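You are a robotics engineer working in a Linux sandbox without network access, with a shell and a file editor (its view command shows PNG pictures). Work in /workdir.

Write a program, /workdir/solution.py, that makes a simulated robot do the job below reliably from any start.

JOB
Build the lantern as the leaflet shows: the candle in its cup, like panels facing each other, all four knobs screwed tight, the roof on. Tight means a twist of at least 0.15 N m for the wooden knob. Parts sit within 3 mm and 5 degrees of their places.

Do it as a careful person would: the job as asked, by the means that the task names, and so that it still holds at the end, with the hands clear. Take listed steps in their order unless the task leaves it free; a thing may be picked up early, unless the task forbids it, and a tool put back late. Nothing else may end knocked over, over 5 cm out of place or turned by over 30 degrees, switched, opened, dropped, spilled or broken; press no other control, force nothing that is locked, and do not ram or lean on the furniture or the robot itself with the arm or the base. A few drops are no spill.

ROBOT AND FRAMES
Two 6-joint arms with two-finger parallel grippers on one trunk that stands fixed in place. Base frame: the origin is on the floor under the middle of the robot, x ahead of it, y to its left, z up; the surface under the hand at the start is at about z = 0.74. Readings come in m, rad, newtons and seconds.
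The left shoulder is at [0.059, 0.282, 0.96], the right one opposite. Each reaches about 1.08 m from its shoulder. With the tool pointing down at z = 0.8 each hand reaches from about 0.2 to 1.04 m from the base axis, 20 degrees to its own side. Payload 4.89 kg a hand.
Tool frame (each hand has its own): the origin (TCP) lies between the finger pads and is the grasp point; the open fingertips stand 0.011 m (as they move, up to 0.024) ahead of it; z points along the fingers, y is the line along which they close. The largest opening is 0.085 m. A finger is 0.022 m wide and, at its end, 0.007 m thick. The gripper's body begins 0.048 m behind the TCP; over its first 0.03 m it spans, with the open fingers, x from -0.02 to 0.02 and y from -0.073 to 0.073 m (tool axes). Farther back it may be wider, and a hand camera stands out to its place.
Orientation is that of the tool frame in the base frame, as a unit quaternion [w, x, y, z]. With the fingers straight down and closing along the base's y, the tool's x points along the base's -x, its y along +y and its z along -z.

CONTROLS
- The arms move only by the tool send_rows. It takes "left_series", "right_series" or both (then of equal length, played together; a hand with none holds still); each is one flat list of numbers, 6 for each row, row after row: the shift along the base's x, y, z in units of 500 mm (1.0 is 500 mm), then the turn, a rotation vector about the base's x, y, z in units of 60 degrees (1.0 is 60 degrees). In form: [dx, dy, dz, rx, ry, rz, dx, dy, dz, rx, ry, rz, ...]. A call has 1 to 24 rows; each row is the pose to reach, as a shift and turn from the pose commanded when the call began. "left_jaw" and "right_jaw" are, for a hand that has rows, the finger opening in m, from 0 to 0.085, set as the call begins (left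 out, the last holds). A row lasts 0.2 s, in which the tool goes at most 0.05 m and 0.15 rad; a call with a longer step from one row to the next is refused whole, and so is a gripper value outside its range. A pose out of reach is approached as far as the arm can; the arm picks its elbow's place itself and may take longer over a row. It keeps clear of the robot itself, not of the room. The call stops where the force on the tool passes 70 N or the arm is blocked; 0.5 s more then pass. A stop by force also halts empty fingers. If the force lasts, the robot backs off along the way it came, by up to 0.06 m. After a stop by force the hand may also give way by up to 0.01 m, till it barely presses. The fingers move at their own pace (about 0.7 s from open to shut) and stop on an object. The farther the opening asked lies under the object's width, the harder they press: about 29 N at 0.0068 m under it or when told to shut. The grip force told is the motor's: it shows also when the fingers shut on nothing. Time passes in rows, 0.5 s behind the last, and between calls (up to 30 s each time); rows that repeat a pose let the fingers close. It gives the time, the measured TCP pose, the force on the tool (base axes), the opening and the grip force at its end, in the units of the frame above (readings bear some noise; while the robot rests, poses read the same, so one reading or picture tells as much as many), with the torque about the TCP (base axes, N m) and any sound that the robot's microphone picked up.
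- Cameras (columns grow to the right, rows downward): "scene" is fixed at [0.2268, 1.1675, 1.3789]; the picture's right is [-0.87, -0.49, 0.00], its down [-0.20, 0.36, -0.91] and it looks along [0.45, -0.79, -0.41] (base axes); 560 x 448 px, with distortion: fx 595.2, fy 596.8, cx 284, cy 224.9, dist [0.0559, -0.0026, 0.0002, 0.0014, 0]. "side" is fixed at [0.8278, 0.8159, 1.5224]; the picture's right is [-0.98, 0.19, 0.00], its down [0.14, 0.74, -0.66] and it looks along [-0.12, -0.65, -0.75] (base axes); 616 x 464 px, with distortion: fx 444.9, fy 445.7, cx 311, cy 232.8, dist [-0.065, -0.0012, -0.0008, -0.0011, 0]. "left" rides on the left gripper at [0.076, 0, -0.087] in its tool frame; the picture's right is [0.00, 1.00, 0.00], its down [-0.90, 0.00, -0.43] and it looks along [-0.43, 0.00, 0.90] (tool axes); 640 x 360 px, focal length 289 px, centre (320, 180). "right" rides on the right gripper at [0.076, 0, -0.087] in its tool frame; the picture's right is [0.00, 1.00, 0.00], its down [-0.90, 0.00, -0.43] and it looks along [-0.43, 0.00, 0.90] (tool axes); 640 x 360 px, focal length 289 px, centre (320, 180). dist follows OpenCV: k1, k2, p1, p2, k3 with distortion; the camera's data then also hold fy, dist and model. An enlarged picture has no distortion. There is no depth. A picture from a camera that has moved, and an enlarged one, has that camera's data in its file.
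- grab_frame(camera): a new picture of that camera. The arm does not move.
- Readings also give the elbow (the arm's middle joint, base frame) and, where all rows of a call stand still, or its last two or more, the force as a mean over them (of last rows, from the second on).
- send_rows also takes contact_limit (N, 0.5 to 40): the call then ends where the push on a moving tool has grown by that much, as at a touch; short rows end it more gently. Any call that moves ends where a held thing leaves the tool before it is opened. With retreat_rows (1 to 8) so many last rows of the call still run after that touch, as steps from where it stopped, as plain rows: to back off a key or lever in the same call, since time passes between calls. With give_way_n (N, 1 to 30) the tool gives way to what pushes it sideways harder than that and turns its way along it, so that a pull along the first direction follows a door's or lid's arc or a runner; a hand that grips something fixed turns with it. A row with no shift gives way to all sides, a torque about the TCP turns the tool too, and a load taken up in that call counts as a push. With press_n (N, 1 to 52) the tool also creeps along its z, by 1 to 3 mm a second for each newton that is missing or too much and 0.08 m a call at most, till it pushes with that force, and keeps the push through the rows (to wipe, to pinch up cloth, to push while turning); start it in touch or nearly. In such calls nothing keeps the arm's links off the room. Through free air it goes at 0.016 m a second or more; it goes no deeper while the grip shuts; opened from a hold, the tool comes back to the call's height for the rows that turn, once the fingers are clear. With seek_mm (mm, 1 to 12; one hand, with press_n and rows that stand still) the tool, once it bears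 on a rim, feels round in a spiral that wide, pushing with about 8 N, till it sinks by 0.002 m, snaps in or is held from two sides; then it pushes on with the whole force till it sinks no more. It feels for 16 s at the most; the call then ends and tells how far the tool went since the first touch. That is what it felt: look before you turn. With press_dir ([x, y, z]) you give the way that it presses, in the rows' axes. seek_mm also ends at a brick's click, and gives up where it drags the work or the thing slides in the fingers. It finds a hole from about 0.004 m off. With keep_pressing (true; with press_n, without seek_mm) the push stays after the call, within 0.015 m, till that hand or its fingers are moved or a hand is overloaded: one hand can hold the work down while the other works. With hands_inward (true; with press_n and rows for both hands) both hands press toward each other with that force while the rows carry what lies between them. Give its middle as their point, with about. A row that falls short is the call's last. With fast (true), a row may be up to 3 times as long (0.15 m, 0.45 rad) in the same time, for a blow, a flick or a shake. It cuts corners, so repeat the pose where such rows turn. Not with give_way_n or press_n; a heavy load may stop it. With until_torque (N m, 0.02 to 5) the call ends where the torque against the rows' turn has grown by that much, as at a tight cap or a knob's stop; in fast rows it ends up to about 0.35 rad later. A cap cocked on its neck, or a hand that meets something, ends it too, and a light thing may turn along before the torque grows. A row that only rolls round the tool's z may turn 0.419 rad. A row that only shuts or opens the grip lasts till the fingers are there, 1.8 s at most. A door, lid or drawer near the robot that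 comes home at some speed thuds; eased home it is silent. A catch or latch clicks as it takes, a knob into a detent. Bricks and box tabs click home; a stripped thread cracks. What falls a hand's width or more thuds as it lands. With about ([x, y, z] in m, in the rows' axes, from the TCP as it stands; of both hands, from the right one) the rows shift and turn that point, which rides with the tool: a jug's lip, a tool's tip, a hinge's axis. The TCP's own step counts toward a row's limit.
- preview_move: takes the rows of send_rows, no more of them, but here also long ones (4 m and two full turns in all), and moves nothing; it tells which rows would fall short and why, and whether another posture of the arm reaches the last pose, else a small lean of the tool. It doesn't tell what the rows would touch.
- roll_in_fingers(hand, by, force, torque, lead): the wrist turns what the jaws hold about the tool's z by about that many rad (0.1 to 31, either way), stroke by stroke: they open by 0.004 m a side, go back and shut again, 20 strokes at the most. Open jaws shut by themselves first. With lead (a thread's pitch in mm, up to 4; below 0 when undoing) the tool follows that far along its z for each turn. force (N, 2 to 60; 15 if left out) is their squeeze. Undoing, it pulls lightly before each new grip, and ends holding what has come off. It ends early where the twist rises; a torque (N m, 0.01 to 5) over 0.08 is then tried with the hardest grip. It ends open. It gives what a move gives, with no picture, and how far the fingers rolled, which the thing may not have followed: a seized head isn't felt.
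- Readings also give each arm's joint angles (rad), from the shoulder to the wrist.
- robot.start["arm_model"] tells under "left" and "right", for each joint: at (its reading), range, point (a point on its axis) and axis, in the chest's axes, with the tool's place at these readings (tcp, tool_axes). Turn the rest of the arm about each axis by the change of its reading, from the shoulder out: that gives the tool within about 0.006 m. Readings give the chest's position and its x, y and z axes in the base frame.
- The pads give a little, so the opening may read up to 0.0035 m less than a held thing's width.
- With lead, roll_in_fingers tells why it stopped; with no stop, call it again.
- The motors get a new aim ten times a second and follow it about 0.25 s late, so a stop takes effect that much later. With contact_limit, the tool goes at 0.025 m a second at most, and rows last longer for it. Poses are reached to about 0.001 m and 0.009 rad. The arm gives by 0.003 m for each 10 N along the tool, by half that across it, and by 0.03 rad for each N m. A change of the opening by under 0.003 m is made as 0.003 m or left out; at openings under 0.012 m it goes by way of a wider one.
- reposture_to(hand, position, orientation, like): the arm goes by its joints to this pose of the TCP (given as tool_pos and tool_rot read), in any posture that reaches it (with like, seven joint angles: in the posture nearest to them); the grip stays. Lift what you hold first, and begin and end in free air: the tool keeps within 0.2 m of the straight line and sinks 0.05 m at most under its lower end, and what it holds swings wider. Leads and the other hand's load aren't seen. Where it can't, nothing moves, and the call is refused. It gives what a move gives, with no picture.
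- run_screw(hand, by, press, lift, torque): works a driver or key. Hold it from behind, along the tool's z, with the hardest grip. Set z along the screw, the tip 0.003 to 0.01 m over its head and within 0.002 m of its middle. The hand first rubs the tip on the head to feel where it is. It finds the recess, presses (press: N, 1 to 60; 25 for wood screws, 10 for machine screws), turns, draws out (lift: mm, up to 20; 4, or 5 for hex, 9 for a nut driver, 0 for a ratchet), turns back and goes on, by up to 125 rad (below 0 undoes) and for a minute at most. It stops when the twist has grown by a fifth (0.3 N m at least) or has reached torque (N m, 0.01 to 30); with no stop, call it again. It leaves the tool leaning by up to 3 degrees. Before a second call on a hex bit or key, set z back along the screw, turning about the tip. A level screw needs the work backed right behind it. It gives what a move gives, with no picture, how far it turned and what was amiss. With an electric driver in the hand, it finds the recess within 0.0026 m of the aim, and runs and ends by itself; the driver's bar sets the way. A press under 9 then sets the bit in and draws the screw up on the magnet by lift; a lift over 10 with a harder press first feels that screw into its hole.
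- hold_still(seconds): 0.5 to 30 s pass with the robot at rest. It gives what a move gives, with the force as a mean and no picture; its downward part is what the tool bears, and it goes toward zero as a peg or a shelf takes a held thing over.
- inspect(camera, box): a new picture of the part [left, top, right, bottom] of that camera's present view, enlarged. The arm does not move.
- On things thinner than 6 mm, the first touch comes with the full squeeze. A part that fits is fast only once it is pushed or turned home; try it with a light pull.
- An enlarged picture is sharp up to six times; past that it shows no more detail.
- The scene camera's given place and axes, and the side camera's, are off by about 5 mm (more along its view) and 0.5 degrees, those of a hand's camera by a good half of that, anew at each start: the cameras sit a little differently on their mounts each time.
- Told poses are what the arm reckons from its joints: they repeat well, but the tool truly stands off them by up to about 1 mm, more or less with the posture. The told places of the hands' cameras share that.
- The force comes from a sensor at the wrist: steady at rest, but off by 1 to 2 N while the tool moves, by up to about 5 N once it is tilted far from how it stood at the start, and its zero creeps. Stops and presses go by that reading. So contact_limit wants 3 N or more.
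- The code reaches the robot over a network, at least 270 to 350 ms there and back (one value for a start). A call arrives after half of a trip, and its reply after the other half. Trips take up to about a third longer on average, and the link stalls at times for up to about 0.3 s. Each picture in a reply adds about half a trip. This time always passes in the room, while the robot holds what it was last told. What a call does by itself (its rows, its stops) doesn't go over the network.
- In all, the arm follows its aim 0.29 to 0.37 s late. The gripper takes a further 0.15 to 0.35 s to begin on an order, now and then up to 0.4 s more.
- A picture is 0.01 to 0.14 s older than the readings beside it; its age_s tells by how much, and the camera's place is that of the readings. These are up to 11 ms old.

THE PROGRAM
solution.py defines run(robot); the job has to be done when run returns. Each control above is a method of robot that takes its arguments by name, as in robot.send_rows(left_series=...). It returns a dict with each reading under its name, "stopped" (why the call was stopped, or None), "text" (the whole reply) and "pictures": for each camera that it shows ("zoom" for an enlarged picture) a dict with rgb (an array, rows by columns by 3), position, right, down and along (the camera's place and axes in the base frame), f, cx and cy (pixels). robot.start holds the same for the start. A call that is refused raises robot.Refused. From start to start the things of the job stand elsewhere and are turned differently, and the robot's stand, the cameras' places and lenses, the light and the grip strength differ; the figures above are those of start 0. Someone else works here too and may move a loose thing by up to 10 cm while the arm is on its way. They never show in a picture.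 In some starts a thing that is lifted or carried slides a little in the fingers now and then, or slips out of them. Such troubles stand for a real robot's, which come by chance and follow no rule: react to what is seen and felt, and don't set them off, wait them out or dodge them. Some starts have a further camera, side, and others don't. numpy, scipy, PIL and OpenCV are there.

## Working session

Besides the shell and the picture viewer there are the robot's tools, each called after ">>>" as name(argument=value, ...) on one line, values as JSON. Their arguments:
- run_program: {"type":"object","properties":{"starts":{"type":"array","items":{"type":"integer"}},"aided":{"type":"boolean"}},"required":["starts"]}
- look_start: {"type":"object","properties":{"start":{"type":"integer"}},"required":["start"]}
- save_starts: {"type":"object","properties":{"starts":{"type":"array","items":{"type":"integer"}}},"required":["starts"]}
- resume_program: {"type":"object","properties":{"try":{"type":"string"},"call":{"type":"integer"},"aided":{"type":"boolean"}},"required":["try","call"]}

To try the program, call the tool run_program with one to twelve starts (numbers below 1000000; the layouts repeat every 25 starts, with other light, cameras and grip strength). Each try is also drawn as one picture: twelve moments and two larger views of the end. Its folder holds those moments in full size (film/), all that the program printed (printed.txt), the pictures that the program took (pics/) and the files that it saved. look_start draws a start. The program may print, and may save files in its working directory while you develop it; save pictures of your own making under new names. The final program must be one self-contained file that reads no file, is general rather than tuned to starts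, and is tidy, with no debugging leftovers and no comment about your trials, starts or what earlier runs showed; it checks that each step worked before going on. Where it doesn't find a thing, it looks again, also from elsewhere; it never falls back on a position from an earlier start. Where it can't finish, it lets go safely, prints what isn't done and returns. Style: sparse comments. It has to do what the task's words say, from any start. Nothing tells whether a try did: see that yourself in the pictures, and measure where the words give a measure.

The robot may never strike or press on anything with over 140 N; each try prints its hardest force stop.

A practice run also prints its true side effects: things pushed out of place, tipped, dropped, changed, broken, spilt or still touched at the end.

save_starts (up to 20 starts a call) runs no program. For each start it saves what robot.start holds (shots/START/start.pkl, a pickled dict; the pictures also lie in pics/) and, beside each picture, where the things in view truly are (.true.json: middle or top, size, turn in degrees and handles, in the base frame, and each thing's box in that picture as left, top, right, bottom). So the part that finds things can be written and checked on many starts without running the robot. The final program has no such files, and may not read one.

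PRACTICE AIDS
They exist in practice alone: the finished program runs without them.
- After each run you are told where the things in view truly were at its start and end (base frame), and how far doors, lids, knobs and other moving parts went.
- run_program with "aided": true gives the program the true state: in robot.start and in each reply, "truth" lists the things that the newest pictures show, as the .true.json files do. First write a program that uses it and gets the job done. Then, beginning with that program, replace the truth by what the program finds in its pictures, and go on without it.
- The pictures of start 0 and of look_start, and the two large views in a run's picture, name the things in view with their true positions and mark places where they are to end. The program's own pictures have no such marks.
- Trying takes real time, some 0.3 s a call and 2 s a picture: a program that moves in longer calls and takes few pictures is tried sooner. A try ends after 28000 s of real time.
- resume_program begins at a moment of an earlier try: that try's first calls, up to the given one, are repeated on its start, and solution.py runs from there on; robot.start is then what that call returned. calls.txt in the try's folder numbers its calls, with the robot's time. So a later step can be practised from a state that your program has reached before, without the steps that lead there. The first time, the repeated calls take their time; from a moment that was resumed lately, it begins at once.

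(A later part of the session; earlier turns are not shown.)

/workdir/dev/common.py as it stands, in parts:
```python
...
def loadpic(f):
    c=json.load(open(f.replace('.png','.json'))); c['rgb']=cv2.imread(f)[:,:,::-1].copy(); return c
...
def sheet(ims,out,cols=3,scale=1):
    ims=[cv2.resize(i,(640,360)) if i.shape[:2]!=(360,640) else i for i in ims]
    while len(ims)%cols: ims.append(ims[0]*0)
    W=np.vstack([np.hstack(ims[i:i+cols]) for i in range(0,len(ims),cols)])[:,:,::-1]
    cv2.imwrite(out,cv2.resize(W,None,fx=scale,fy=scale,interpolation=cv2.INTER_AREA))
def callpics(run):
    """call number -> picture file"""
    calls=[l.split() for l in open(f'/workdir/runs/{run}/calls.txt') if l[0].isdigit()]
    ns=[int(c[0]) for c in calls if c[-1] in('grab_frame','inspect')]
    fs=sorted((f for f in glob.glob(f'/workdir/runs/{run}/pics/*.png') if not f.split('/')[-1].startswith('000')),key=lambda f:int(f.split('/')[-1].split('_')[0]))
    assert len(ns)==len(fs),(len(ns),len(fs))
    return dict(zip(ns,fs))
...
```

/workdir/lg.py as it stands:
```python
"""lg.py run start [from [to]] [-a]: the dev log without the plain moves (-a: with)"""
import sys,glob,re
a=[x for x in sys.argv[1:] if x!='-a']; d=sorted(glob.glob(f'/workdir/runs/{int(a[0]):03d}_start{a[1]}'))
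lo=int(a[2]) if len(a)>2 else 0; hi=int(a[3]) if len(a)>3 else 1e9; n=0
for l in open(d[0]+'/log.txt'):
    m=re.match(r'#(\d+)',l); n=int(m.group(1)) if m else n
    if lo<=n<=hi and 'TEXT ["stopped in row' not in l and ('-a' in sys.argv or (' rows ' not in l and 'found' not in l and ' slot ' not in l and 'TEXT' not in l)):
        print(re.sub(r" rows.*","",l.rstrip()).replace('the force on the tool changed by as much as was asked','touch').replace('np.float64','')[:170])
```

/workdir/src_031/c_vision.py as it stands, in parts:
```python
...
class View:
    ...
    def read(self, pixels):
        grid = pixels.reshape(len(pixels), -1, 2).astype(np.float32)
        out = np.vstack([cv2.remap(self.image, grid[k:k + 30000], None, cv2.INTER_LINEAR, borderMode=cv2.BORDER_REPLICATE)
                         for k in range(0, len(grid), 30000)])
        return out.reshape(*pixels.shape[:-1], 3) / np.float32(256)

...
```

```bash
cd /workdir && python3 lg.py 31 88 143 185 -a | cut -c1-150 | head -90
```

```text
#144 R (780.5 -420.6 1050.2|175.1 t35.1) w85.1 F[-0.8, 0.5, -1.0] T[-0.06, -0.15, -0.07]
#145   lantern (688.4 38.7 741.4|78.6 t0.2) <0.10 0.81 0.39|0.13 0.05 0.31> q 0.55 n 6603
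#145   slot arched panel (762.5 215.7 746.0|90.2 t0.0) 0.52 0.75
#145   slot crossed panel (804.6 216.0 746.5|89.9 t0.0) 0.58 0.6
#145   slot arched panel (846.5 215.5 746.4|90.0 t0.0) 0.55 0.6
#145   slot crossed panel (888.8 215.5 746.4|90.2 t0.0) 0.55 0.64
#145   found arched panel (762.5 215.7 746.0|90.2 t0.0) standing 0.57
#145   found arched panel (846.5 215.5 746.4|90.0 t0.0) standing 0.53
#145   slot arched panel (762.5 215.7 746.0|90.2 t0.0) 0.52 0.75
#145   slot crossed panel (804.6 216.0 746.5|89.9 t0.0) 0.58 0.6
#145   slot arched panel (846.5 215.5 746.4|90.0 t0.0) 0.55 0.6
#145   slot crossed panel (888.8 215.5 746.4|90.2 t0.0) 0.55 0.64
#145   found crossed panel (804.6 216.0 746.5|89.9 t0.0) standing 0.56
#145   found crossed panel (888.8 215.5 746.4|90.2 t0.0) standing 0.55
#145   found top frame (894.8 23.1 740.7|20.6 t0.1) standing 0.55
#145   found roof (662.1 -378.1 740.2|6.6 t0.0) standing 0.53
#145   found post (996.4 334.3 741.2|6.4 t0.1) standing 0.61
#145   found post (889.6 356.3 741.4|66.5 t0.1) standing 0.57
#145   found post (673.0 148.8 739.8|15.6 t0.1) standing 0.24
#145   found post (663.5 167.0 740.1|32.0 t0.0) standing 0.22
#145   found post (920.2 358.8 739.6|44.2 t0.0) standing 0.2
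#145   found post (1125.4 -311.0 739.9|82.1 t0.0) standing 0.12
#145   found post (1082.1 114.5 739.8|51.7 t0.0) standing 0.11
#145   found post (766.3 -40.4 739.9|-7.2 t0.0) standing 0.1
#145   found knob (757.0 -359.6 740.3|35.1 t0.0) standing 0.53
#145   found knob (962.9 -367.0 741.1|-7.1 t0.0) standing 0.52
#145   found knob (835.5 -548.3 740.7|19.9 t0.0) standing 0.47
#145   found knob (913.4 -207.0 740.9|-2.2 t0.0) standing 0.43
#145   check post <2.82 3.23 1.37|0.24 0.12 -2.39> q 0.23 0.23 n 2061
#145   check post <2.04 -1.13 -0.25|0.58 0.29 -2.65> q 0.19 0.18 n 2008
#145   check post <0.53 2.78 0.05|0.05 0.54 -2.04> q 0.17 0.17 n 1354
#145   found post (673.0 148.8 739.8|15.6 t0.1) on_lantern 0.24
#145   found post (663.5 167.0 740.1|32.0 t0.0) on_lantern 0.22
#145   found post (920.2 358.8 739.6|44.2 t0.0) on_lantern 0.2
#145   found post (1125.4 -311.0 739.9|82.1 t0.0) on_lantern 0.12
#145   found post (1082.1 114.5 739.8|51.7 t0.0) on_lantern 0.11
#145   found post (766.3 -40.4 739.9|-7.2 t0.0) on_lantern 0.1
#145   found post (673.0 148.8 739.8|15.6 t0.1) toppled 0.24
#145   found post (663.5 167.0 740.1|32.0 t0.0) toppled 0.22
#145   found post (920.2 358.8 739.6|44.2 t0.0) toppled 0.2
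#145   found post (1125.4 -311.0 739.9|82.1 t0.0) toppled 0.12
#145   found post (1082.1 114.5 739.8|51.7 t0.0) toppled 0.11
#145   found post (766.3 -40.4 739.9|-7.2 t0.0) toppled 0.1
#145   found post (639.1 196.3 755.6|32.3 t75.8) perched 0.57
#145 ===== post cpu 113 rss 307
#145 plan post left (644.6 195.7 771.2|137.0 t46.8) -> (730.5 415.5 842.5|-135.0 t120.0) 3.77
#146 R (449.9 -420.3 1100.2|-179.8 t0.0) w85.1 F[-0.2, 0.1, -0.1] T[-0.02, -0.03, 0.01]
#147 L (662.6 205.6 843.9|136.9 t46.3) w32.9 F[-0.7, 0.5, 0.0] T[-0.03, -0.05, 0.1]
#148   measure post (701.7 110.6 781.1|-147.5 t104.1) <-0.49 0.26 -1.43|0.79 -0.93 0.21> q 0.85 n 352
#149 L (643.7 196.3 770.9|136.5 t46.6) w32.9 F[-0.8, 0.3, 0.0] T[-0.02, -0.06, 0.11]
#150 L (643.7 196.3 770.9|136.5 t46.6) w23.9 F[-0.7, 0.3, 0.1] T[0.01, -0.04, 0.12]
#150   width 0.0239
#151 L (643.5 196.2 795.2|136.5 t46.6) w23.9 F[-0.8, 0.3, -1.1] T[-0.07, -0.09, 0.09]
#152 L (620.9 269.1 933.0|157.3 t41.0) w23.9 F[0.0, 0.1, -0.2] T[0.03, 0.01, 0.03]
#153 L (653.3 345.1 945.9|179.9 t42.0) w23.9 F[-1.3, 0.4, 0.5] T[0.06, -0.15, 0.14]
#154 L (724.1 402.4 999.5|-146.5 t124.3) w23.9 F[-1.6, 0.7, 1.0] T[0.1, -0.22, 0.21]
#155 L (730.4 416.6 872.8|-135.1 t120.3) w23.9 F[-1.8, 0.7, 1.2] T[0.13, -0.24, 0.26]
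#156   grip post <-0.87 -0.39 0.37|0.14 -0.04 0.21> q 0.64 0.64 n 330
#157 L (731.5 415.8 866.0|-134.4 t120.3) w23.9 F[-1.4, 1.1, 1.4] T[0.1, -0.23, 0.26]
#158 L (731.2 415.7 847.8|-134.4 t120.3) w23.9 F[-1.8, 0.5, 1.2] T[0.14, -0.26, 0.24]
#159 L (731.6 415.9 843.9|-134.3 t120.3) w23.9 F[-1.5, 0.2, 2.1] T[0.12, -0.23, 0.19] STOP[stopped in row 9 (left hand): touch; the commanded pose now
#159   lowered <0.57 -0.18 0.15|0.00 -0.02 0.32>
#160 L (731.7 416.0 843.9|-134.4 t120.3) w33.3 F[-1.3, 0.5, 1.4] T[0.14, -0.22, 0.18]
#161 L (732.1 416.6 893.4|-134.3 t120.4) w33.3 F[-1.5, 1.0, 0.6] T[0.04, -0.16, 0.22]
#161 ===== post cpu 115 rss 340
#161 plan post left (720.0 405.0 844.1|-135.0 t0.0) -> (646.0 102.1 867.6|168.6 t0.2) 0.01
#162 L (719.6 404.9 900.1|-134.8 t0.4) w40.1 F[0.0, -0.5, 0.5] T[0.07, 0.01, 0.03]
#163   measure post (719.7 405.1 740.3|-45.2 t0.1) <-0.33 0.11 0.35|0.04 0.05 -0.18> q 0.81 n 365
#164 L (719.6 404.9 844.6|-135.3 t0.4) w40.1 F[-0.4, -0.5, -0.3] T[0.06, -0.06, 0.02]
#165 L (719.7 404.9 844.7|-135.3 t0.4) w23.9 F[-0.2, -0.6, 0.1] T[0.06, -0.06, 0.02]
#165   width 0.0239
#166 L (719.7 404.9 869.8|-135.3 t0.4) w23.9 F[-0.1, 0.1, -1.0] T[-0.03, -0.02, 0.0]
#167 L (698.0 369.0 1016.9|-156.2 t0.3) w23.9 F[0.4, 0.3, -0.6] T[-0.04, 0.06, 0.01]
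#168 L (648.3 166.0 1020.8|173.7 t0.3) w23.9 F[-0.1, 0.0, -0.3] T[-0.01, -0.02, 0.01]
#169 L (645.7 102.2 1021.7|168.6 t0.6) w23.9 F[0.1, 0.5, -0.5] T[-0.08, 0.01, 0.02]
#170 L (645.8 102.3 1021.8|168.6 t0.6) w23.9 F[0.4, 0.1, -0.6] T[-0.02, 0.06, 0.02]
#172   grip post <0.93 -0.45 -0.90|0.28 0.02 -0.15> q 0.74 0.73 n 338
#172   lantern (688.4 38.4 741.0|78.4 t0.1) <0.03 -0.37 -0.33|-0.06 -0.01 -0.19> q 0.58 n 682
#172   near <0.16 -0.25 -0.04|0.08 -0.03 0.02> q 0.74 n 294
#173 L (645.7 102.4 1022.4|168.1 t0.8) w23.9 F[-0.4, 0.3, -1.0] T[-0.05, -0.05, 0.01]
#174 L (645.6 102.3 1022.4|168.2 t0.0) w23.9 F[-0.1, -0.1, -0.6] T[0.01, -0.01, 0.01]
#175 L (646.6 102.5 997.6|168.2 t0.2) w23.9 F[-0.1, -0.1, 0.1] T[0.01, -0.02, 0.03]
#175   over <-0.11 0.34 131.02|-0.41 -0.23 -0.05>
#176 L (646.5 102.5 995.0|168.2 t0.2) w23.9 F[-0.2, -0.3, 1.0] T[0.04, -0.04, 0.03] STOP[stopped in row 7 (left hand): touch; the commanded pose now l
#176   probe [0. 0. 0.] below rim -0.4 no
#177 L (646.6 102.5 997.9|168.2 t0.2) w23.9 F[0.0, 0.0, -0.8] T[-0.02, -0.02, 0.0]
#178 L (647.3 101.9 998.5|168.2 t0.1) w23.9 F[-0.1, -0.2, -0.4] T[0.01, -0.03, 0.0]
#178   over <0.39 -0.24 131.92|-0.39 -0.11 -0.05>
#179 L (647.7 102.4 995.1|168.2 t0.2) w23.9 F[0.2, -0.5, 0.2] T[0.07, -0.03, 0.02] STOP[stopped in row 8 (left hand): touch; the commanded pose now li
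#179   probe [-1.  0.  0.] below rim -0.5 no
```

```bash
cd /workdir && python3 lg.py 31 88 185 349 | grep -v -E "over|probe" | cut -c1-150 | head -60; echo; python3 lg.py 31 89 231 296 | grep -v -E "over" | cut -c1-150 | head -60
```

```text
#225   grip post <0.13 0.40 -0.02|-0.30 0.08 0.31> q 0.72 0.71 n 338
#225   lantern (687.3 39.6 741.6|77.4 t0.0) <-1.06 1.24 0.51|-0.09 0.06 -0.97> q 0.57 n 683
#225   near <0.05 -0.73 -0.48|0.12 -0.04 0.21> q 0.71 n 297
#270   grip post <-0.03 -0.02 -0.04|0.04 -0.03 -0.18> q 0.72 0.72 n 338
#270   lantern (687.6 40.0 741.2|77.0 t0.1) <0.29 0.40 -0.32|0.05 -0.06 -0.37> q 0.60 n 686
#270   near <0.14 -0.40 -0.22|0.08 -0.02 0.02> q 0.71 n 306
#316   grip post <-0.25 0.04 0.03|-0.02 -0.15 -0.10> q 0.71 0.71 n 338
#316   lantern (687.5 40.4 740.8|76.7 t0.1) <-0.16 0.41 -0.44|0.03 -0.02 -0.29> q 0.57 n 684
#316   near <0.20 -0.19 -0.00|0.08 -0.03 -0.05> q 0.73 n 296
#349   lantern (687.0 41.1 741.2|76.1 t0.2) <-0.46 0.70 0.44|-0.02 -0.08 -0.61> q 0.73 n 1169
#349   check post <0.06 0.13 0.03|0.01 -0.09 0.45> q 0.70 0.56 n 322
#349 ===== post cpu 120 rss 340
#349 plan post left (889.6 356.1 845.5|156.5 t0.1) -> (726.3 -24.5 867.3|166.1 t0.2) 0.02

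#231   lantern (720.4 5.3 740.6|70.0 t0.1) <-1.05 -0.20 -0.55|-0.02 0.05 -0.23> q 0.53 n 7983
#231   check post <-1.49 0.22 -1.61|-0.21 -0.30 1.59> q 0.16 0.16 n 1887
#231   check post <1.40 0.65 0.18|0.09 -0.36 1.81> q 0.15 0.16 n 1801
#231 ===== post cpu 95 rss 335
#231 plan post left (972.8 431.3 767.1|147.6 t37.5) -> (859.3 391.1 846.8|-105.0 t52.5) 3.01
#234   measure post (1062.1 373.6 752.4|119.0 t90.0) <-0.99 -0.59 2.03|-0.01 0.02 -0.17> q 0.76 n 361
#236   width 0.024
#242   grip post <-0.92 0.17 -0.13|-0.13 -0.03 0.03> q 0.57 0.56 n 298
#247   lowered <0.40 0.18 0.33|0.14 -0.11 -0.28>
#249 ===== post cpu 96 rss 337
#249 plan post left (855.0 375.0 844.1|-105.0 t0.0) -> (651.3 -26.9 866.8|160.0 t0.1) 0.02
#251   measure post (855.4 374.6 740.4|-104.7 t0.1) <0.41 -0.42 0.43|-0.03 -0.04 0.31> q 0.71 n 368
#253   width 0.024
#261   grip post <0.25 -0.08 -1.68|0.04 -0.16 0.15> q 0.71 0.71 n 338
#261   lantern (720.2 5.7 741.3|70.2 t0.2) <-0.18 0.41 0.76|0.00 0.01 0.24> q 0.60 n 1318
#261   near <0.01 -0.03 0.03|-0.01 0.03 -0.21> q 0.54 n 164
#263   probe [0. 0. 0.] below rim 11.0 ok
#265   probe [0. 0. 0.] below rim 0.1 no
#268   probe [-1.  0.  0.] below rim -0.7 no
#271   probe [ 0. -1.  0.] below rim -0.5 no
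#274   probe [0. 1. 0.] below rim -0.5 no
#277   probe [1. 0. 0.] below rim -0.5 no
#280   probe [-1. -1.  0.] below rim -0.5 no
#283   probe [-1.  1.  0.] below rim -0.2 no
#286   probe [ 1. -1.  0.] below rim -0.5 no
#289   probe [1. 1. 0.] below rim -0.3 no
#292   probe [-2.  0.  0.] below rim 3.2 ok
#296   lantern (719.7 5.3 741.4|69.6 t0.2) <-0.55 -0.45 0.09|-0.03 0.07 -0.61> q 0.61 n 1275
#296   check post <0.45 -0.06 0.08|-0.04 -0.13 0.31> q 0.70 0.59 n 326
#296 ===== post cpu 98 rss 337
#296 plan post left (1041.4 302.6 843.4|-163.7 t30.0) -> (747.3 -62.4 866.1|159.7 t29.8) 1.14
```

```bash
cd /workdir && python3 lg.py 31 88 180 215 -a | cut -c1-130 | head -70; python3 lg.py 31 88 316 349 -a | cut -c1-130; ls runs/031_start88/d0172* runs/031_start88/d0349*
```

```text
#180 L (647.9 102.4 997.8|168.2 t0.1) w23.9 F[0.2, -0.2, -0.7] T[0.03, 0.02, 0.01]
#181 L (646.5 100.9 998.8|168.2 t0.2) w23.9 F[0.0, 0.3, -0.3] T[-0.04, -0.01, 0.01]
#181   over <-0.21 -1.26 132.22|-0.41 -0.23 -0.05>
#182 L (646.5 100.6 983.8|168.2 t0.1) w23.9 F[0.5, -0.2, 0.3] T[0.03, 0.07, 0.04]
#182   probe [ 0. -1.  0.] below rim 10.8 ok
#183 L (646.6 101.3 875.2|168.2 t0.1) w23.9 F[-0.6, -4.0, 1.3] T[0.01, -0.03, 0.03]
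#183   over <-0.13 -1.06 8.62|-0.52 -0.21 -0.05>
#184 L (646.8 101.3 870.9|168.2 t0.1) w23.9 F[0.5, -4.1, -0.3] T[0.01, 0.0, 0.03] STOP[stopped in row 9 (left hand): touch; the co
#184   probe [0. 0. 0.] below rim -0.3 no
#185 L (646.9 102.1 872.3|168.2 t0.0) w23.9 F[-0.6, -5.9, -2.2] T[0.1, -0.07, 0.03]
#186 L (647.3 102.2 874.7|168.1 t0.0) w23.9 F[-1.5, -4.8, -2.2] T[0.05, 0.03, 0.01]
#186   over <0.37 -0.14 8.12|-0.51 -0.10 -0.17>
#187 L (647.6 102.2 870.9|168.2 t0.1) w23.9 F[-2.1, -2.6, 0.2] T[0.02, 0.08, 0.03] STOP[stopped in row 9 (left hand): touch; the c
#187   probe [-1.  0.  0.] below rim -0.3 no
#188 L (647.4 102.1 873.0|168.2 t0.1) w23.9 F[-1.8, -2.7, -2.2] T[0.03, 0.04, 0.02]
#189 L (647.3 101.9 874.8|168.2 t0.2) w23.9 F[-0.9, -0.5, -0.9] T[0.0, 0.02, 0.01]
#189   over <0.18 -0.22 8.22|-0.38 0.00 -0.05>
#190 L (647.4 102.0 870.8|168.2 t0.1) w23.9 F[-0.4, -0.4, 0.1] T[0.02, -0.01, 0.02] STOP[stopped in row 9 (left hand): touch; the 
#190   probe [ 0. -1.  0.] below rim -0.2 no
#191 L (647.4 102.2 873.9|168.2 t0.1) w23.9 F[-1.0, -0.2, -0.6] T[-0.03, 0.01, 0.02]
#192 L (647.5 102.3 873.9|168.2 t0.1) w23.9 F[-2.1, -2.1, -0.6] T[0.01, 0.02, 0.02]
#192   over <0.36 -0.02 7.32|-0.50 0.01 -0.05>
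#193 L (647.5 102.2 870.9|168.2 t0.1) w23.9 F[-2.0, -2.8, 0.3] T[0.05, 0.05, 0.01] STOP[stopped in row 7 (left hand): touch; the c
#193   probe [0. 1. 0.] below rim -0.3 no
#194 L (647.4 102.1 873.1|168.2 t0.1) w23.9 F[-1.4, -2.7, -1.8] T[0.02, 0.09, 0.02]
#195 L (647.1 102.3 873.5|168.2 t0.1) w23.9 F[0.4, -4.9, -1.7] T[0.07, 0.02, 0.03]
#195   over <0.37 -0.06 6.92|-0.52 -0.21 -0.05>
#196 L (646.3 102.4 870.7|168.2 t0.1) w23.9 F[0.3, -0.8, 0.3] T[-0.01, 0.0, 0.02] STOP[stopped in row 8 (left hand): touch; the co
#196   probe [1. 0. 0.] below rim -0.1 no
#197 L (645.7 102.5 872.6|168.2 t0.0) w23.9 F[1.1, -4.5, -2.7] T[0.02, 0.01, 0.01]
#198 L (647.2 102.4 875.5|168.2 t0.0) w23.9 F[-0.9, -2.1, -1.4] T[-0.02, -0.08, 0.02]
#198   over <0.27 0.06 8.92|-0.51 -0.10 -0.05>
#199 L (647.4 102.1 870.8|168.2 t0.1) w23.9 F[-0.4, -0.4, 0.2] T[0.05, -0.04, 0.02] STOP[stopped in row 9 (left hand): touch; the 
#199   probe [-1. -1.  0.] below rim -0.2 no
#200 L (647.1 101.6 874.0|168.2 t0.2) w23.9 F[-1.6, 0.0, 0.2] T[0.04, 0.0, 0.01]
#201 L (647.4 102.0 873.9|168.2 t0.1) w23.9 F[-3.5, -2.9, -0.2] T[0.07, 0.0, 0.0]
#201   over <0.26 -0.32 7.32|-0.50 0.01 -0.05>
#202 L (647.5 102.2 870.9|168.2 t0.1) w23.9 F[-2.3, -2.7, 0.2] T[0.05, -0.02, 0.03] STOP[stopped in row 8 (left hand): touch; the 
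#202   probe [-1.  1.  0.] below rim -0.3 no
#203 L (647.9 103.5 873.3|168.2 t0.1) w23.9 F[-2.6, -1.5, -1.7] T[-0.01, -0.02, 0.02]
#204 L (646.7 103.0 875.0|168.2 t0.2) w23.9 F[-0.4, -0.2, -0.6] T[0.03, -0.06, 0.01]
#204   over <-0.01 0.84 8.42|-0.41 -0.23 -0.05>
#205 L (646.8 102.0 870.4|168.1 t0.4) w23.9 F[0.5, 0.3, -0.8] T[0.0, 0.04, 0.01] STOP[stopped in row 8 (left hand): touch; the com
#205   probe [ 1. -1.  0.] below rim 0.2 no
#206 L (646.9 102.1 874.3|168.1 t0.4) w23.9 F[-0.1, -0.1, -0.7] T[0.01, -0.03, 0.01]
#207 L (646.4 102.6 874.2|168.1 t0.2) w23.9 F[0.9, -0.7, -1.1] T[0.02, -0.05, 0.01]
#207   over <-0.49 0.67 7.62|-0.28 -0.12 -0.17>
#208 L (646.4 102.9 871.0|168.1 t0.3) w23.9 F[0.2, -0.2, 0.6] T[-0.02, -0.07, 0.01] STOP[stopped in row 9 (left hand): touch; the 
#208   probe [1. 1. 0.] below rim -0.4 no
#209 L (646.1 102.2 873.5|168.1 t0.3) w23.9 F[1.4, 0.2, -0.9] T[-0.02, -0.07, -0.01]
#210 L (647.9 102.0 874.6|168.1 t0.4) w23.9 F[-2.3, 1.4, -0.3] T[-0.06, -0.04, 0.01]
#210   over <0.82 0.30 8.02|-0.15 -0.02 -0.17>
#211 L (647.9 102.0 871.0|168.1 t0.3) w23.9 F[-5.3, 0.3, 0.4] T[0.0, -0.05, 0.02] STOP[stopped in row 8 (left hand): touch; the co
#211   probe [-2.  0.  0.] below rim -0.4 no
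#212 L (648.3 102.6 873.1|168.1 t0.4) w23.9 F[-3.7, 0.2, -2.7] T[0.04, 0.01, 0.01]
#213 L (647.7 101.5 873.2|168.2 t0.4) w23.9 F[-3.4, 6.5, -1.4] T[0.0, 0.03, 0.01]
#213   over <0.62 -0.20 6.62|-0.15 -0.02 -0.05>
#214 L (647.5 101.5 872.4|168.1 t0.4) w23.9 F[-1.7, 4.2, -1.2] T[-0.02, 0.02, 0.01] STOP[stopped in row 6 (left hand): touch; the 
#214   probe [ 0. -2.  0.] below rim -1.8 no
#215 L (647.1 100.6 874.0|168.1 t0.4) w23.9 F[-2.9, 5.0, -3.5] T[-0.04, 0.05, 0.0]
#316   grip post <-0.25 0.04 0.03|-0.02 -0.15 -0.10> q 0.71 0.71 n 338
#316   lantern (687.5 40.4 740.8|76.7 t0.1) <-0.16 0.41 -0.44|0.03 -0.02 -0.29> q 0.57 n 684
#316   near <0.20 -0.19 -0.00|0.08 -0.03 -0.05> q 0.73 n 296
#317 L (647.8 104.6 1020.5|166.4 t0.3) w23.9 F[-0.2, -0.1, -0.3] T[0.01, -0.03, 0.0]
#318 L (647.3 105.1 997.6|166.4 t0.3) w23.9 F[-0.3, -0.2, 0.3] T[0.04, -0.03, 0.03]
#318   over <-0.74 0.11 131.30|-0.11 -0.02 -0.13>
#319 L (648.4 104.7 983.9|166.4 t0.2) w23.9 F[-0.3, -0.6, -0.2] T[0.06, -0.01, 0.02]
#319   probe [0. 0. 0.] below rim 10.4 ok
#320 L (648.3 104.4 872.3|166.4 t0.3) w23.9 F[-0.2, 0.0, 0.4] T[0.02, 0.02, 0.03]
#320   over <0.26 -0.59 6.00|-0.11 -0.02 -0.13>
#321 L (648.4 104.3 870.8|166.4 t0.3) w23.9 F[-0.3, -0.2, 0.8] T[0.02, -0.06, 0.03] STOP[stopped in row 7 (left hand): touch; the 
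#321   probe [0. 0. 0.] below rim -0.5 no
#322 L (648.2 104.3 873.6|166.4 t0.3) w23.9 F[-0.4, 0.0, -0.2] T[0.0, -0.05, 0.01]
#323 L (648.4 104.8 874.5|166.4 t0.3) w23.9 F[-1.9, -2.5, -2.1] T[0.01, -0.06, 0.01]
#323   over <0.13 -0.37 8.21|-0.21 0.11 -0.13>
#324 L (648.7 104.7 870.8|166.4 t0.3) w23.9 F[-2.4, -2.2, 0.2] T[-0.03, 0.01, 0.03] STOP[stopped in row 8 (left hand): touch; the 
#324   probe [-1.  0.  0.] below rim -0.5 no
#325 L (648.4 104.6 873.1|166.4 t0.3) w23.9 F[-1.8, -2.9, -1.8] T[0.03, 0.01, 0.01]
#326 L (648.4 104.6 874.2|166.4 t0.3) w23.9 F[-2.1, -3.1, -1.8] T[0.07, -0.03, 0.0]
#326   over <0.13 -0.57 7.91|-0.21 0.11 -0.13>
#327 L (648.6 104.6 870.8|166.4 t0.2) w23.9 F[-2.3, -2.0, 0.7] T[0.0, -0.02, 0.02] STOP[stopped in row 8 (left hand): touch; the c
#327   probe [ 0. -1.  0.] below rim -0.5 no
#328 L (648.4 104.6 873.0|166.4 t0.3) w23.9 F[-1.9, -2.5, -1.8] T[-0.03, -0.01, 0.01]
#329 L (648.9 106.4 873.9|166.4 t0.4) w23.9 F[-1.9, -4.5, -1.2] T[-0.02, -0.01, 0.01]
#329   over <0.61 1.03 7.61|-0.33 0.12 -0.13>
#330 L (649.0 106.2 871.0|166.4 t0.2) w23.9 F[-2.5, -2.8, 0.7] T[0.02, -0.02, 0.02] STOP[stopped in row 8 (left hand): touch; the 
#330   probe [0. 1. 0.] below rim -0.7 no
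#331 L (648.9 106.3 872.7|166.4 t0.2) w23.9 F[-1.8, -2.9, -1.7] T[-0.01, 0.02, 0.0]
#332 L (647.9 106.3 875.5|166.4 t0.2) w23.9 F[0.3, -2.6, -1.1] T[0.0, 0.02, 0.0]
#332   over <-0.16 1.11 9.20|-0.22 -0.01 -0.13>
#333 L (647.5 106.4 870.8|166.4 t0.2) w23.9 F[0.1, -0.6, 0.5] T[0.05, -0.02, 0.02] STOP[stopped in row 10 (left hand): touch; the 
#333   probe [1. 0. 0.] below rim -0.5 no
#334 L (647.2 105.5 873.7|166.6 t0.3) w23.9 F[-0.1, -0.2, -0.3] T[0.03, -0.02, 0.01]
#335 L (648.4 104.7 874.6|166.6 t0.3) w23.9 F[-0.8, 0.7, -0.1] T[0.03, -0.01, 0.02]
#335   over <0.36 -0.29 8.30|-0.11 -0.02 -0.01>
#336 L (648.5 104.8 870.8|166.6 t0.2) w23.9 F[0.0, -0.4, 0.5] T[0.07, 0.0, 0.03] STOP[stopped in row 9 (left hand): touch; the com
#336   probe [-1. -1.  0.] below rim -0.5 no
#337 L (648.6 104.5 873.6|166.6 t0.3) w23.9 F[0.1, 0.0, -0.3] T[0.02, 0.03, 0.0]
#338 L (648.8 105.2 874.3|166.6 t0.2) w23.9 F[-1.9, -0.9, -0.8] T[0.11, -0.02, 0.01]
#338   over <0.74 0.01 8.00|-0.22 -0.01 -0.01>
#339 L (648.8 105.5 870.9|166.6 t0.3) w23.9 F[-0.4, -0.1, 1.3] T[0.02, -0.03, 0.02] STOP[stopped in row 8 (left hand): touch; the 
#339   probe [-1.  1.  0.] below rim -0.6 no
#340 L (648.8 105.5 873.4|166.6 t0.3) w23.9 F[-0.3, -0.4, 0.1] T[0.07, -0.04, 0.01]
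#341 L (646.9 105.1 874.3|166.6 t0.3) w23.9 F[1.1, 1.6, -0.1] T[0.08, 0.0, 0.02]
#341   over <-1.14 0.11 8.00|-0.11 -0.02 -0.01>
#342 L (646.9 105.0 870.6|166.6 t0.2) w23.9 F[-0.2, 0.5, 0.7] T[0.03, -0.09, 0.02] STOP[stopped in row 8 (left hand): touch; the c
#342   probe [ 1. -1.  0.] below rim -0.3 no
#343 L (646.8 104.9 873.3|166.6 t0.2) w23.9 F[1.7, 1.8, -1.1] T[0.03, -0.03, 0.0]
#344 L (647.2 105.5 874.6|166.6 t0.2) w23.9 F[0.0, -0.2, -0.3] T[0.03, -0.01, 0.0]
#344   over <-0.86 0.31 8.30|-0.22 -0.01 -0.01>
#345 L (647.5 106.1 866.8|166.4 t0.3) w23.9 F[-0.2, -0.5, 0.9] T[0.03, -0.07, 0.02] STOP[stopped in row 13 (left hand): touch; the
#345   probe [1. 1. 0.] below rim 3.5 ok
#346 L (646.7 106.9 866.8|166.4 t0.3) w33.3 F[-0.3, -0.4, 0.5] T[0.05, -0.05, 0.02]
#347 L (647.0 107.0 917.0|166.4 t0.3) w33.3 F[-0.2, -0.5, -0.2] T[0.08, -0.03, 0.01]
#349   lantern (687.0 41.1 741.2|76.1 t0.2) <-0.46 0.70 0.44|-0.02 -0.08 -0.61> q 0.73 n 1169
#349   check post <0.06 0.13 0.03|0.01 -0.09 0.45> q 0.70 0.56 n 322
#349 ===== post cpu 120 rss 340
#349 plan post left (889.6 356.1 845.5|156.5 t0.1) -> (726.3 -24.5 867.3|166.1 t0.2) 0.02
runs/031_start88/d0172_grip.jpg
runs/031_start88/d0172_lantern.jpg
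runs/031_start88/d0172_near.jpg
runs/031_start88/d0349_check.jpg
runs/031_start88/d0349_lantern.jpg
```

```bash
cd /workdir && cat > /tmp/pp.py <<'E'
exec(open('/workdir/dev/restock.py').read().split("if __name__")[0])
ims=[]
for a in sys.argv[1:]:
    run,n=a.split(':'); P=callpics(run); ims.append(loadpic(P[int(n)])['rgb'])
sheet(ims,'/workdir/m1.png',2,1.4)
E
grep -H "measure post.*t\(90\|7.\|10.\)\." runs/031_start*/log.txt runs/030_start*/log.txt runs/029*/log.txt | cut -c1-130; python3 /tmp/pp.py 031_start88:148 031_start89:234 031_start88:172 031_start88:156
```

```text
runs/031_start86/log.txt:#530   measure post (1052.4 36.4 762.6|-179.1 t78.2) <0.07 10.00 1.17|0.17 0.35 -0.23> q 0.32 n 139
runs/031_start88/log.txt:#148   measure post (701.7 110.6 781.1|-147.5 t104.1) <-0.49 0.26 -1.43|0.79 -0.93 0.21> q 0.85 n 352
runs/031_start89/log.txt:#234   measure post (1062.1 373.6 752.4|119.0 t90.0) <-0.99 -0.59 2.03|-0.01 0.02 -0.17> q 0.76 n 361
runs/031_start90/log.txt:#297   measure post (804.8 312.5 751.9|-148.3 t90.0) <-7.46 -2.57 0.33|0.00 -0.00 -0.06> q 0.82 n 363
runs/031_start90/log.txt:#299   measure post (804.8 312.8 751.9|-161.3 t90.0) <-0.03 0.22 0.05|0.01 -0.02 0.04> q 0.82 n 363
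runs/031_start91/log.txt:#281   measure post (1000.5 106.5 753.2|27.5 t90.0) <-0.45 1.06 -0.28|-0.00 -0.00 -0.13> q 0.85 n 292
runs/031_start91/log.txt:#328   measure post (939.4 -48.1 753.1|11.5 t90.0) <-1.20 1.69 0.06|-0.01 0.00 -0.23> q 0.82 n 355
runs/030_start83/log.txt:#196   measure post (667.8 74.5 752.7|4.9 t90.0) <0.92 0.92 0.36|-0.00 0.00 0.03> q 0.85 n 318
runs/030_start85/log.txt:#277   measure post (887.1 341.2 750.6|146.6 t90.0) <-1.15 -1.33 1.22|0.02 0.00 -0.12> q 0.84 n 294
runs/029_start73/log.txt:#261   measure post (715.1 114.7 753.0|50.5 t90.0) <-1.49 -1.17 1.41|-0.00 0.01 -0.10> q 0.84 n 318
```

View /workdir/m1.png

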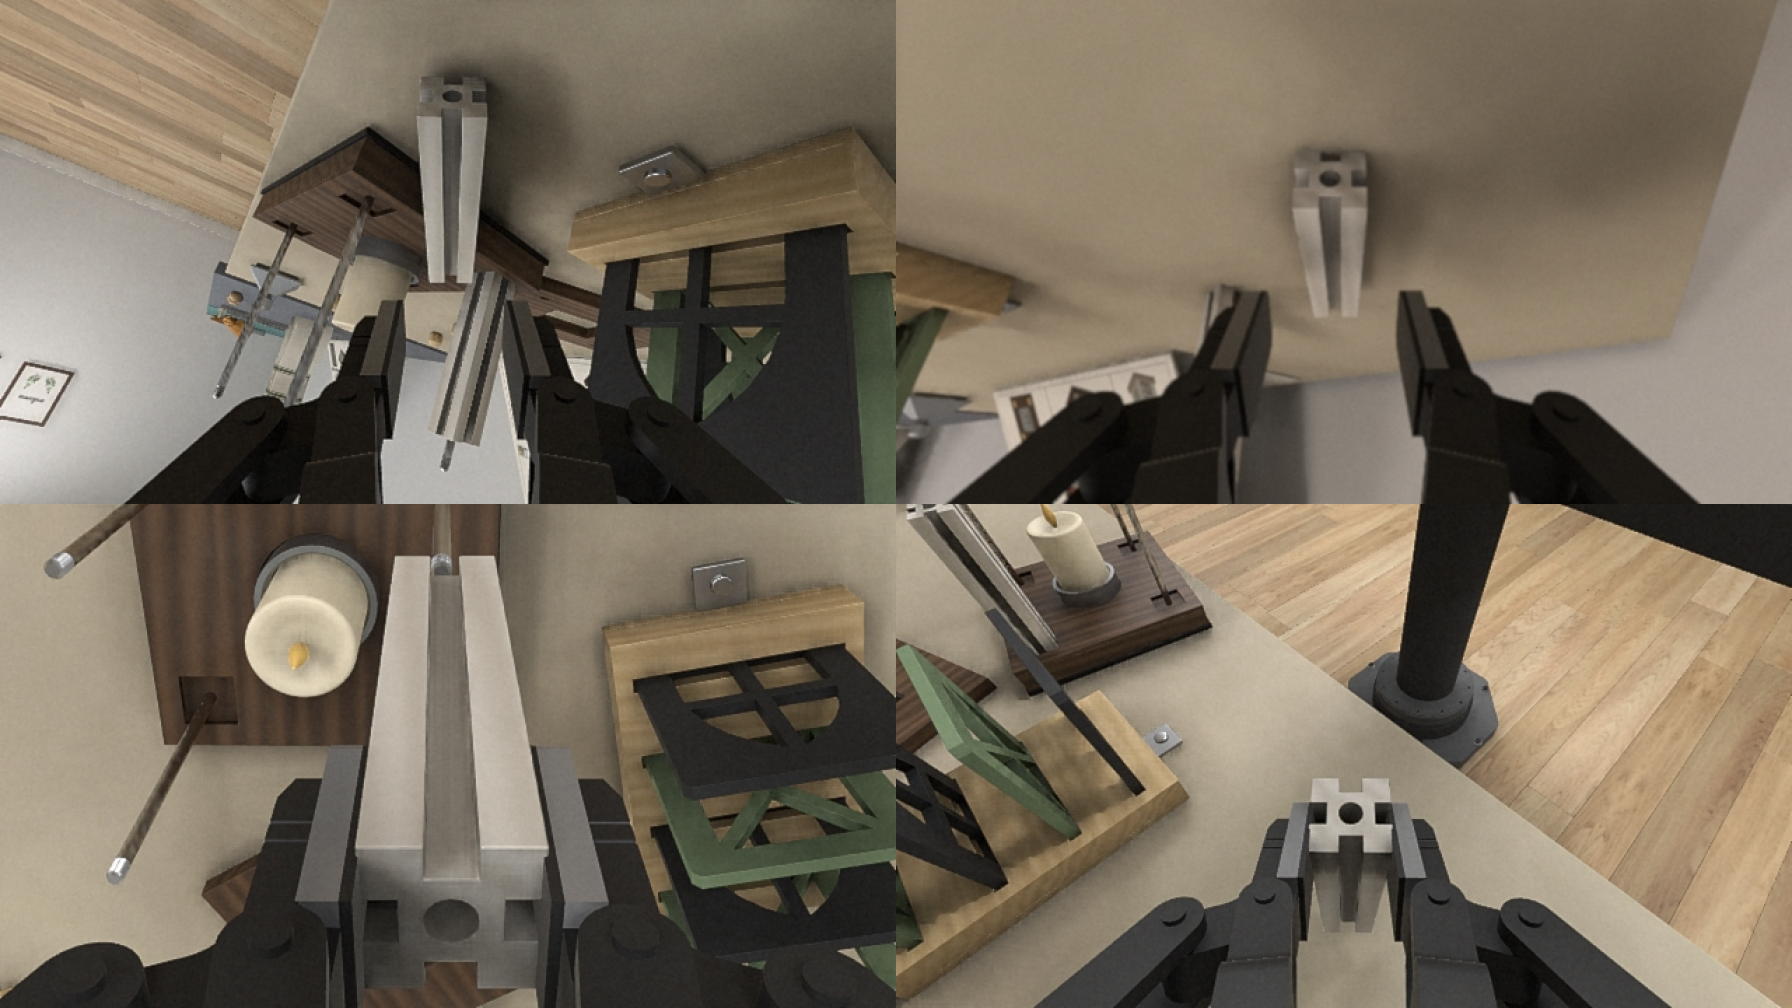

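```bash
cd /workdir && grep -E "grip post" runs/031_start88/log.txt | head -3;  grep -E "grip post" runs/031_start91/log.txt | cut -c1-10 | tr '\n' ' '; python3 /tmp/pp.py 031_start88:89 031_start88:172 031_start88:349 031_start88:97 2>&1 | tail -1
```

```text
#89   grip post <0.13 -0.10 -0.27|0.03 -0.02 0.01> q 0.71 0.70 n 318
#156   grip post <-0.87 -0.39 0.37|0.14 -0.04 0.21> q 0.64 0.64 n 330
#172   grip post <0.93 -0.45 -0.90|0.28 0.02 -0.15> q 0.74 0.73 n 338
```

```bash
cd /workdir && cat > /tmp/pp2.py <<'E'
exec(open('/workdir/dev/restock.py').read().split("if __name__")[0])
ims=[]
for a in sys.argv[1:]:
    run,n,*c=a.split(':'); P=callpics(run); im=loadpic(P[int(n)])['rgb']
    x,y,w=map(int,c); ims.append(cv2.resize(im[y:y+w*9//16,x:x+w],(640,360),interpolation=cv2.INTER_CUBIC))
sheet(ims,'/workdir/m1.png',2,1.3)
E
python3 /tmp/pp2.py 031_start88:89:160:0:320 031_start88:172:160:0:320 031_start88:89:160:180:320 031_start88:172:160:180:320 031_start88:97:0:0:640 031_start88:349:0:0:640
```

```text
(no output)
```

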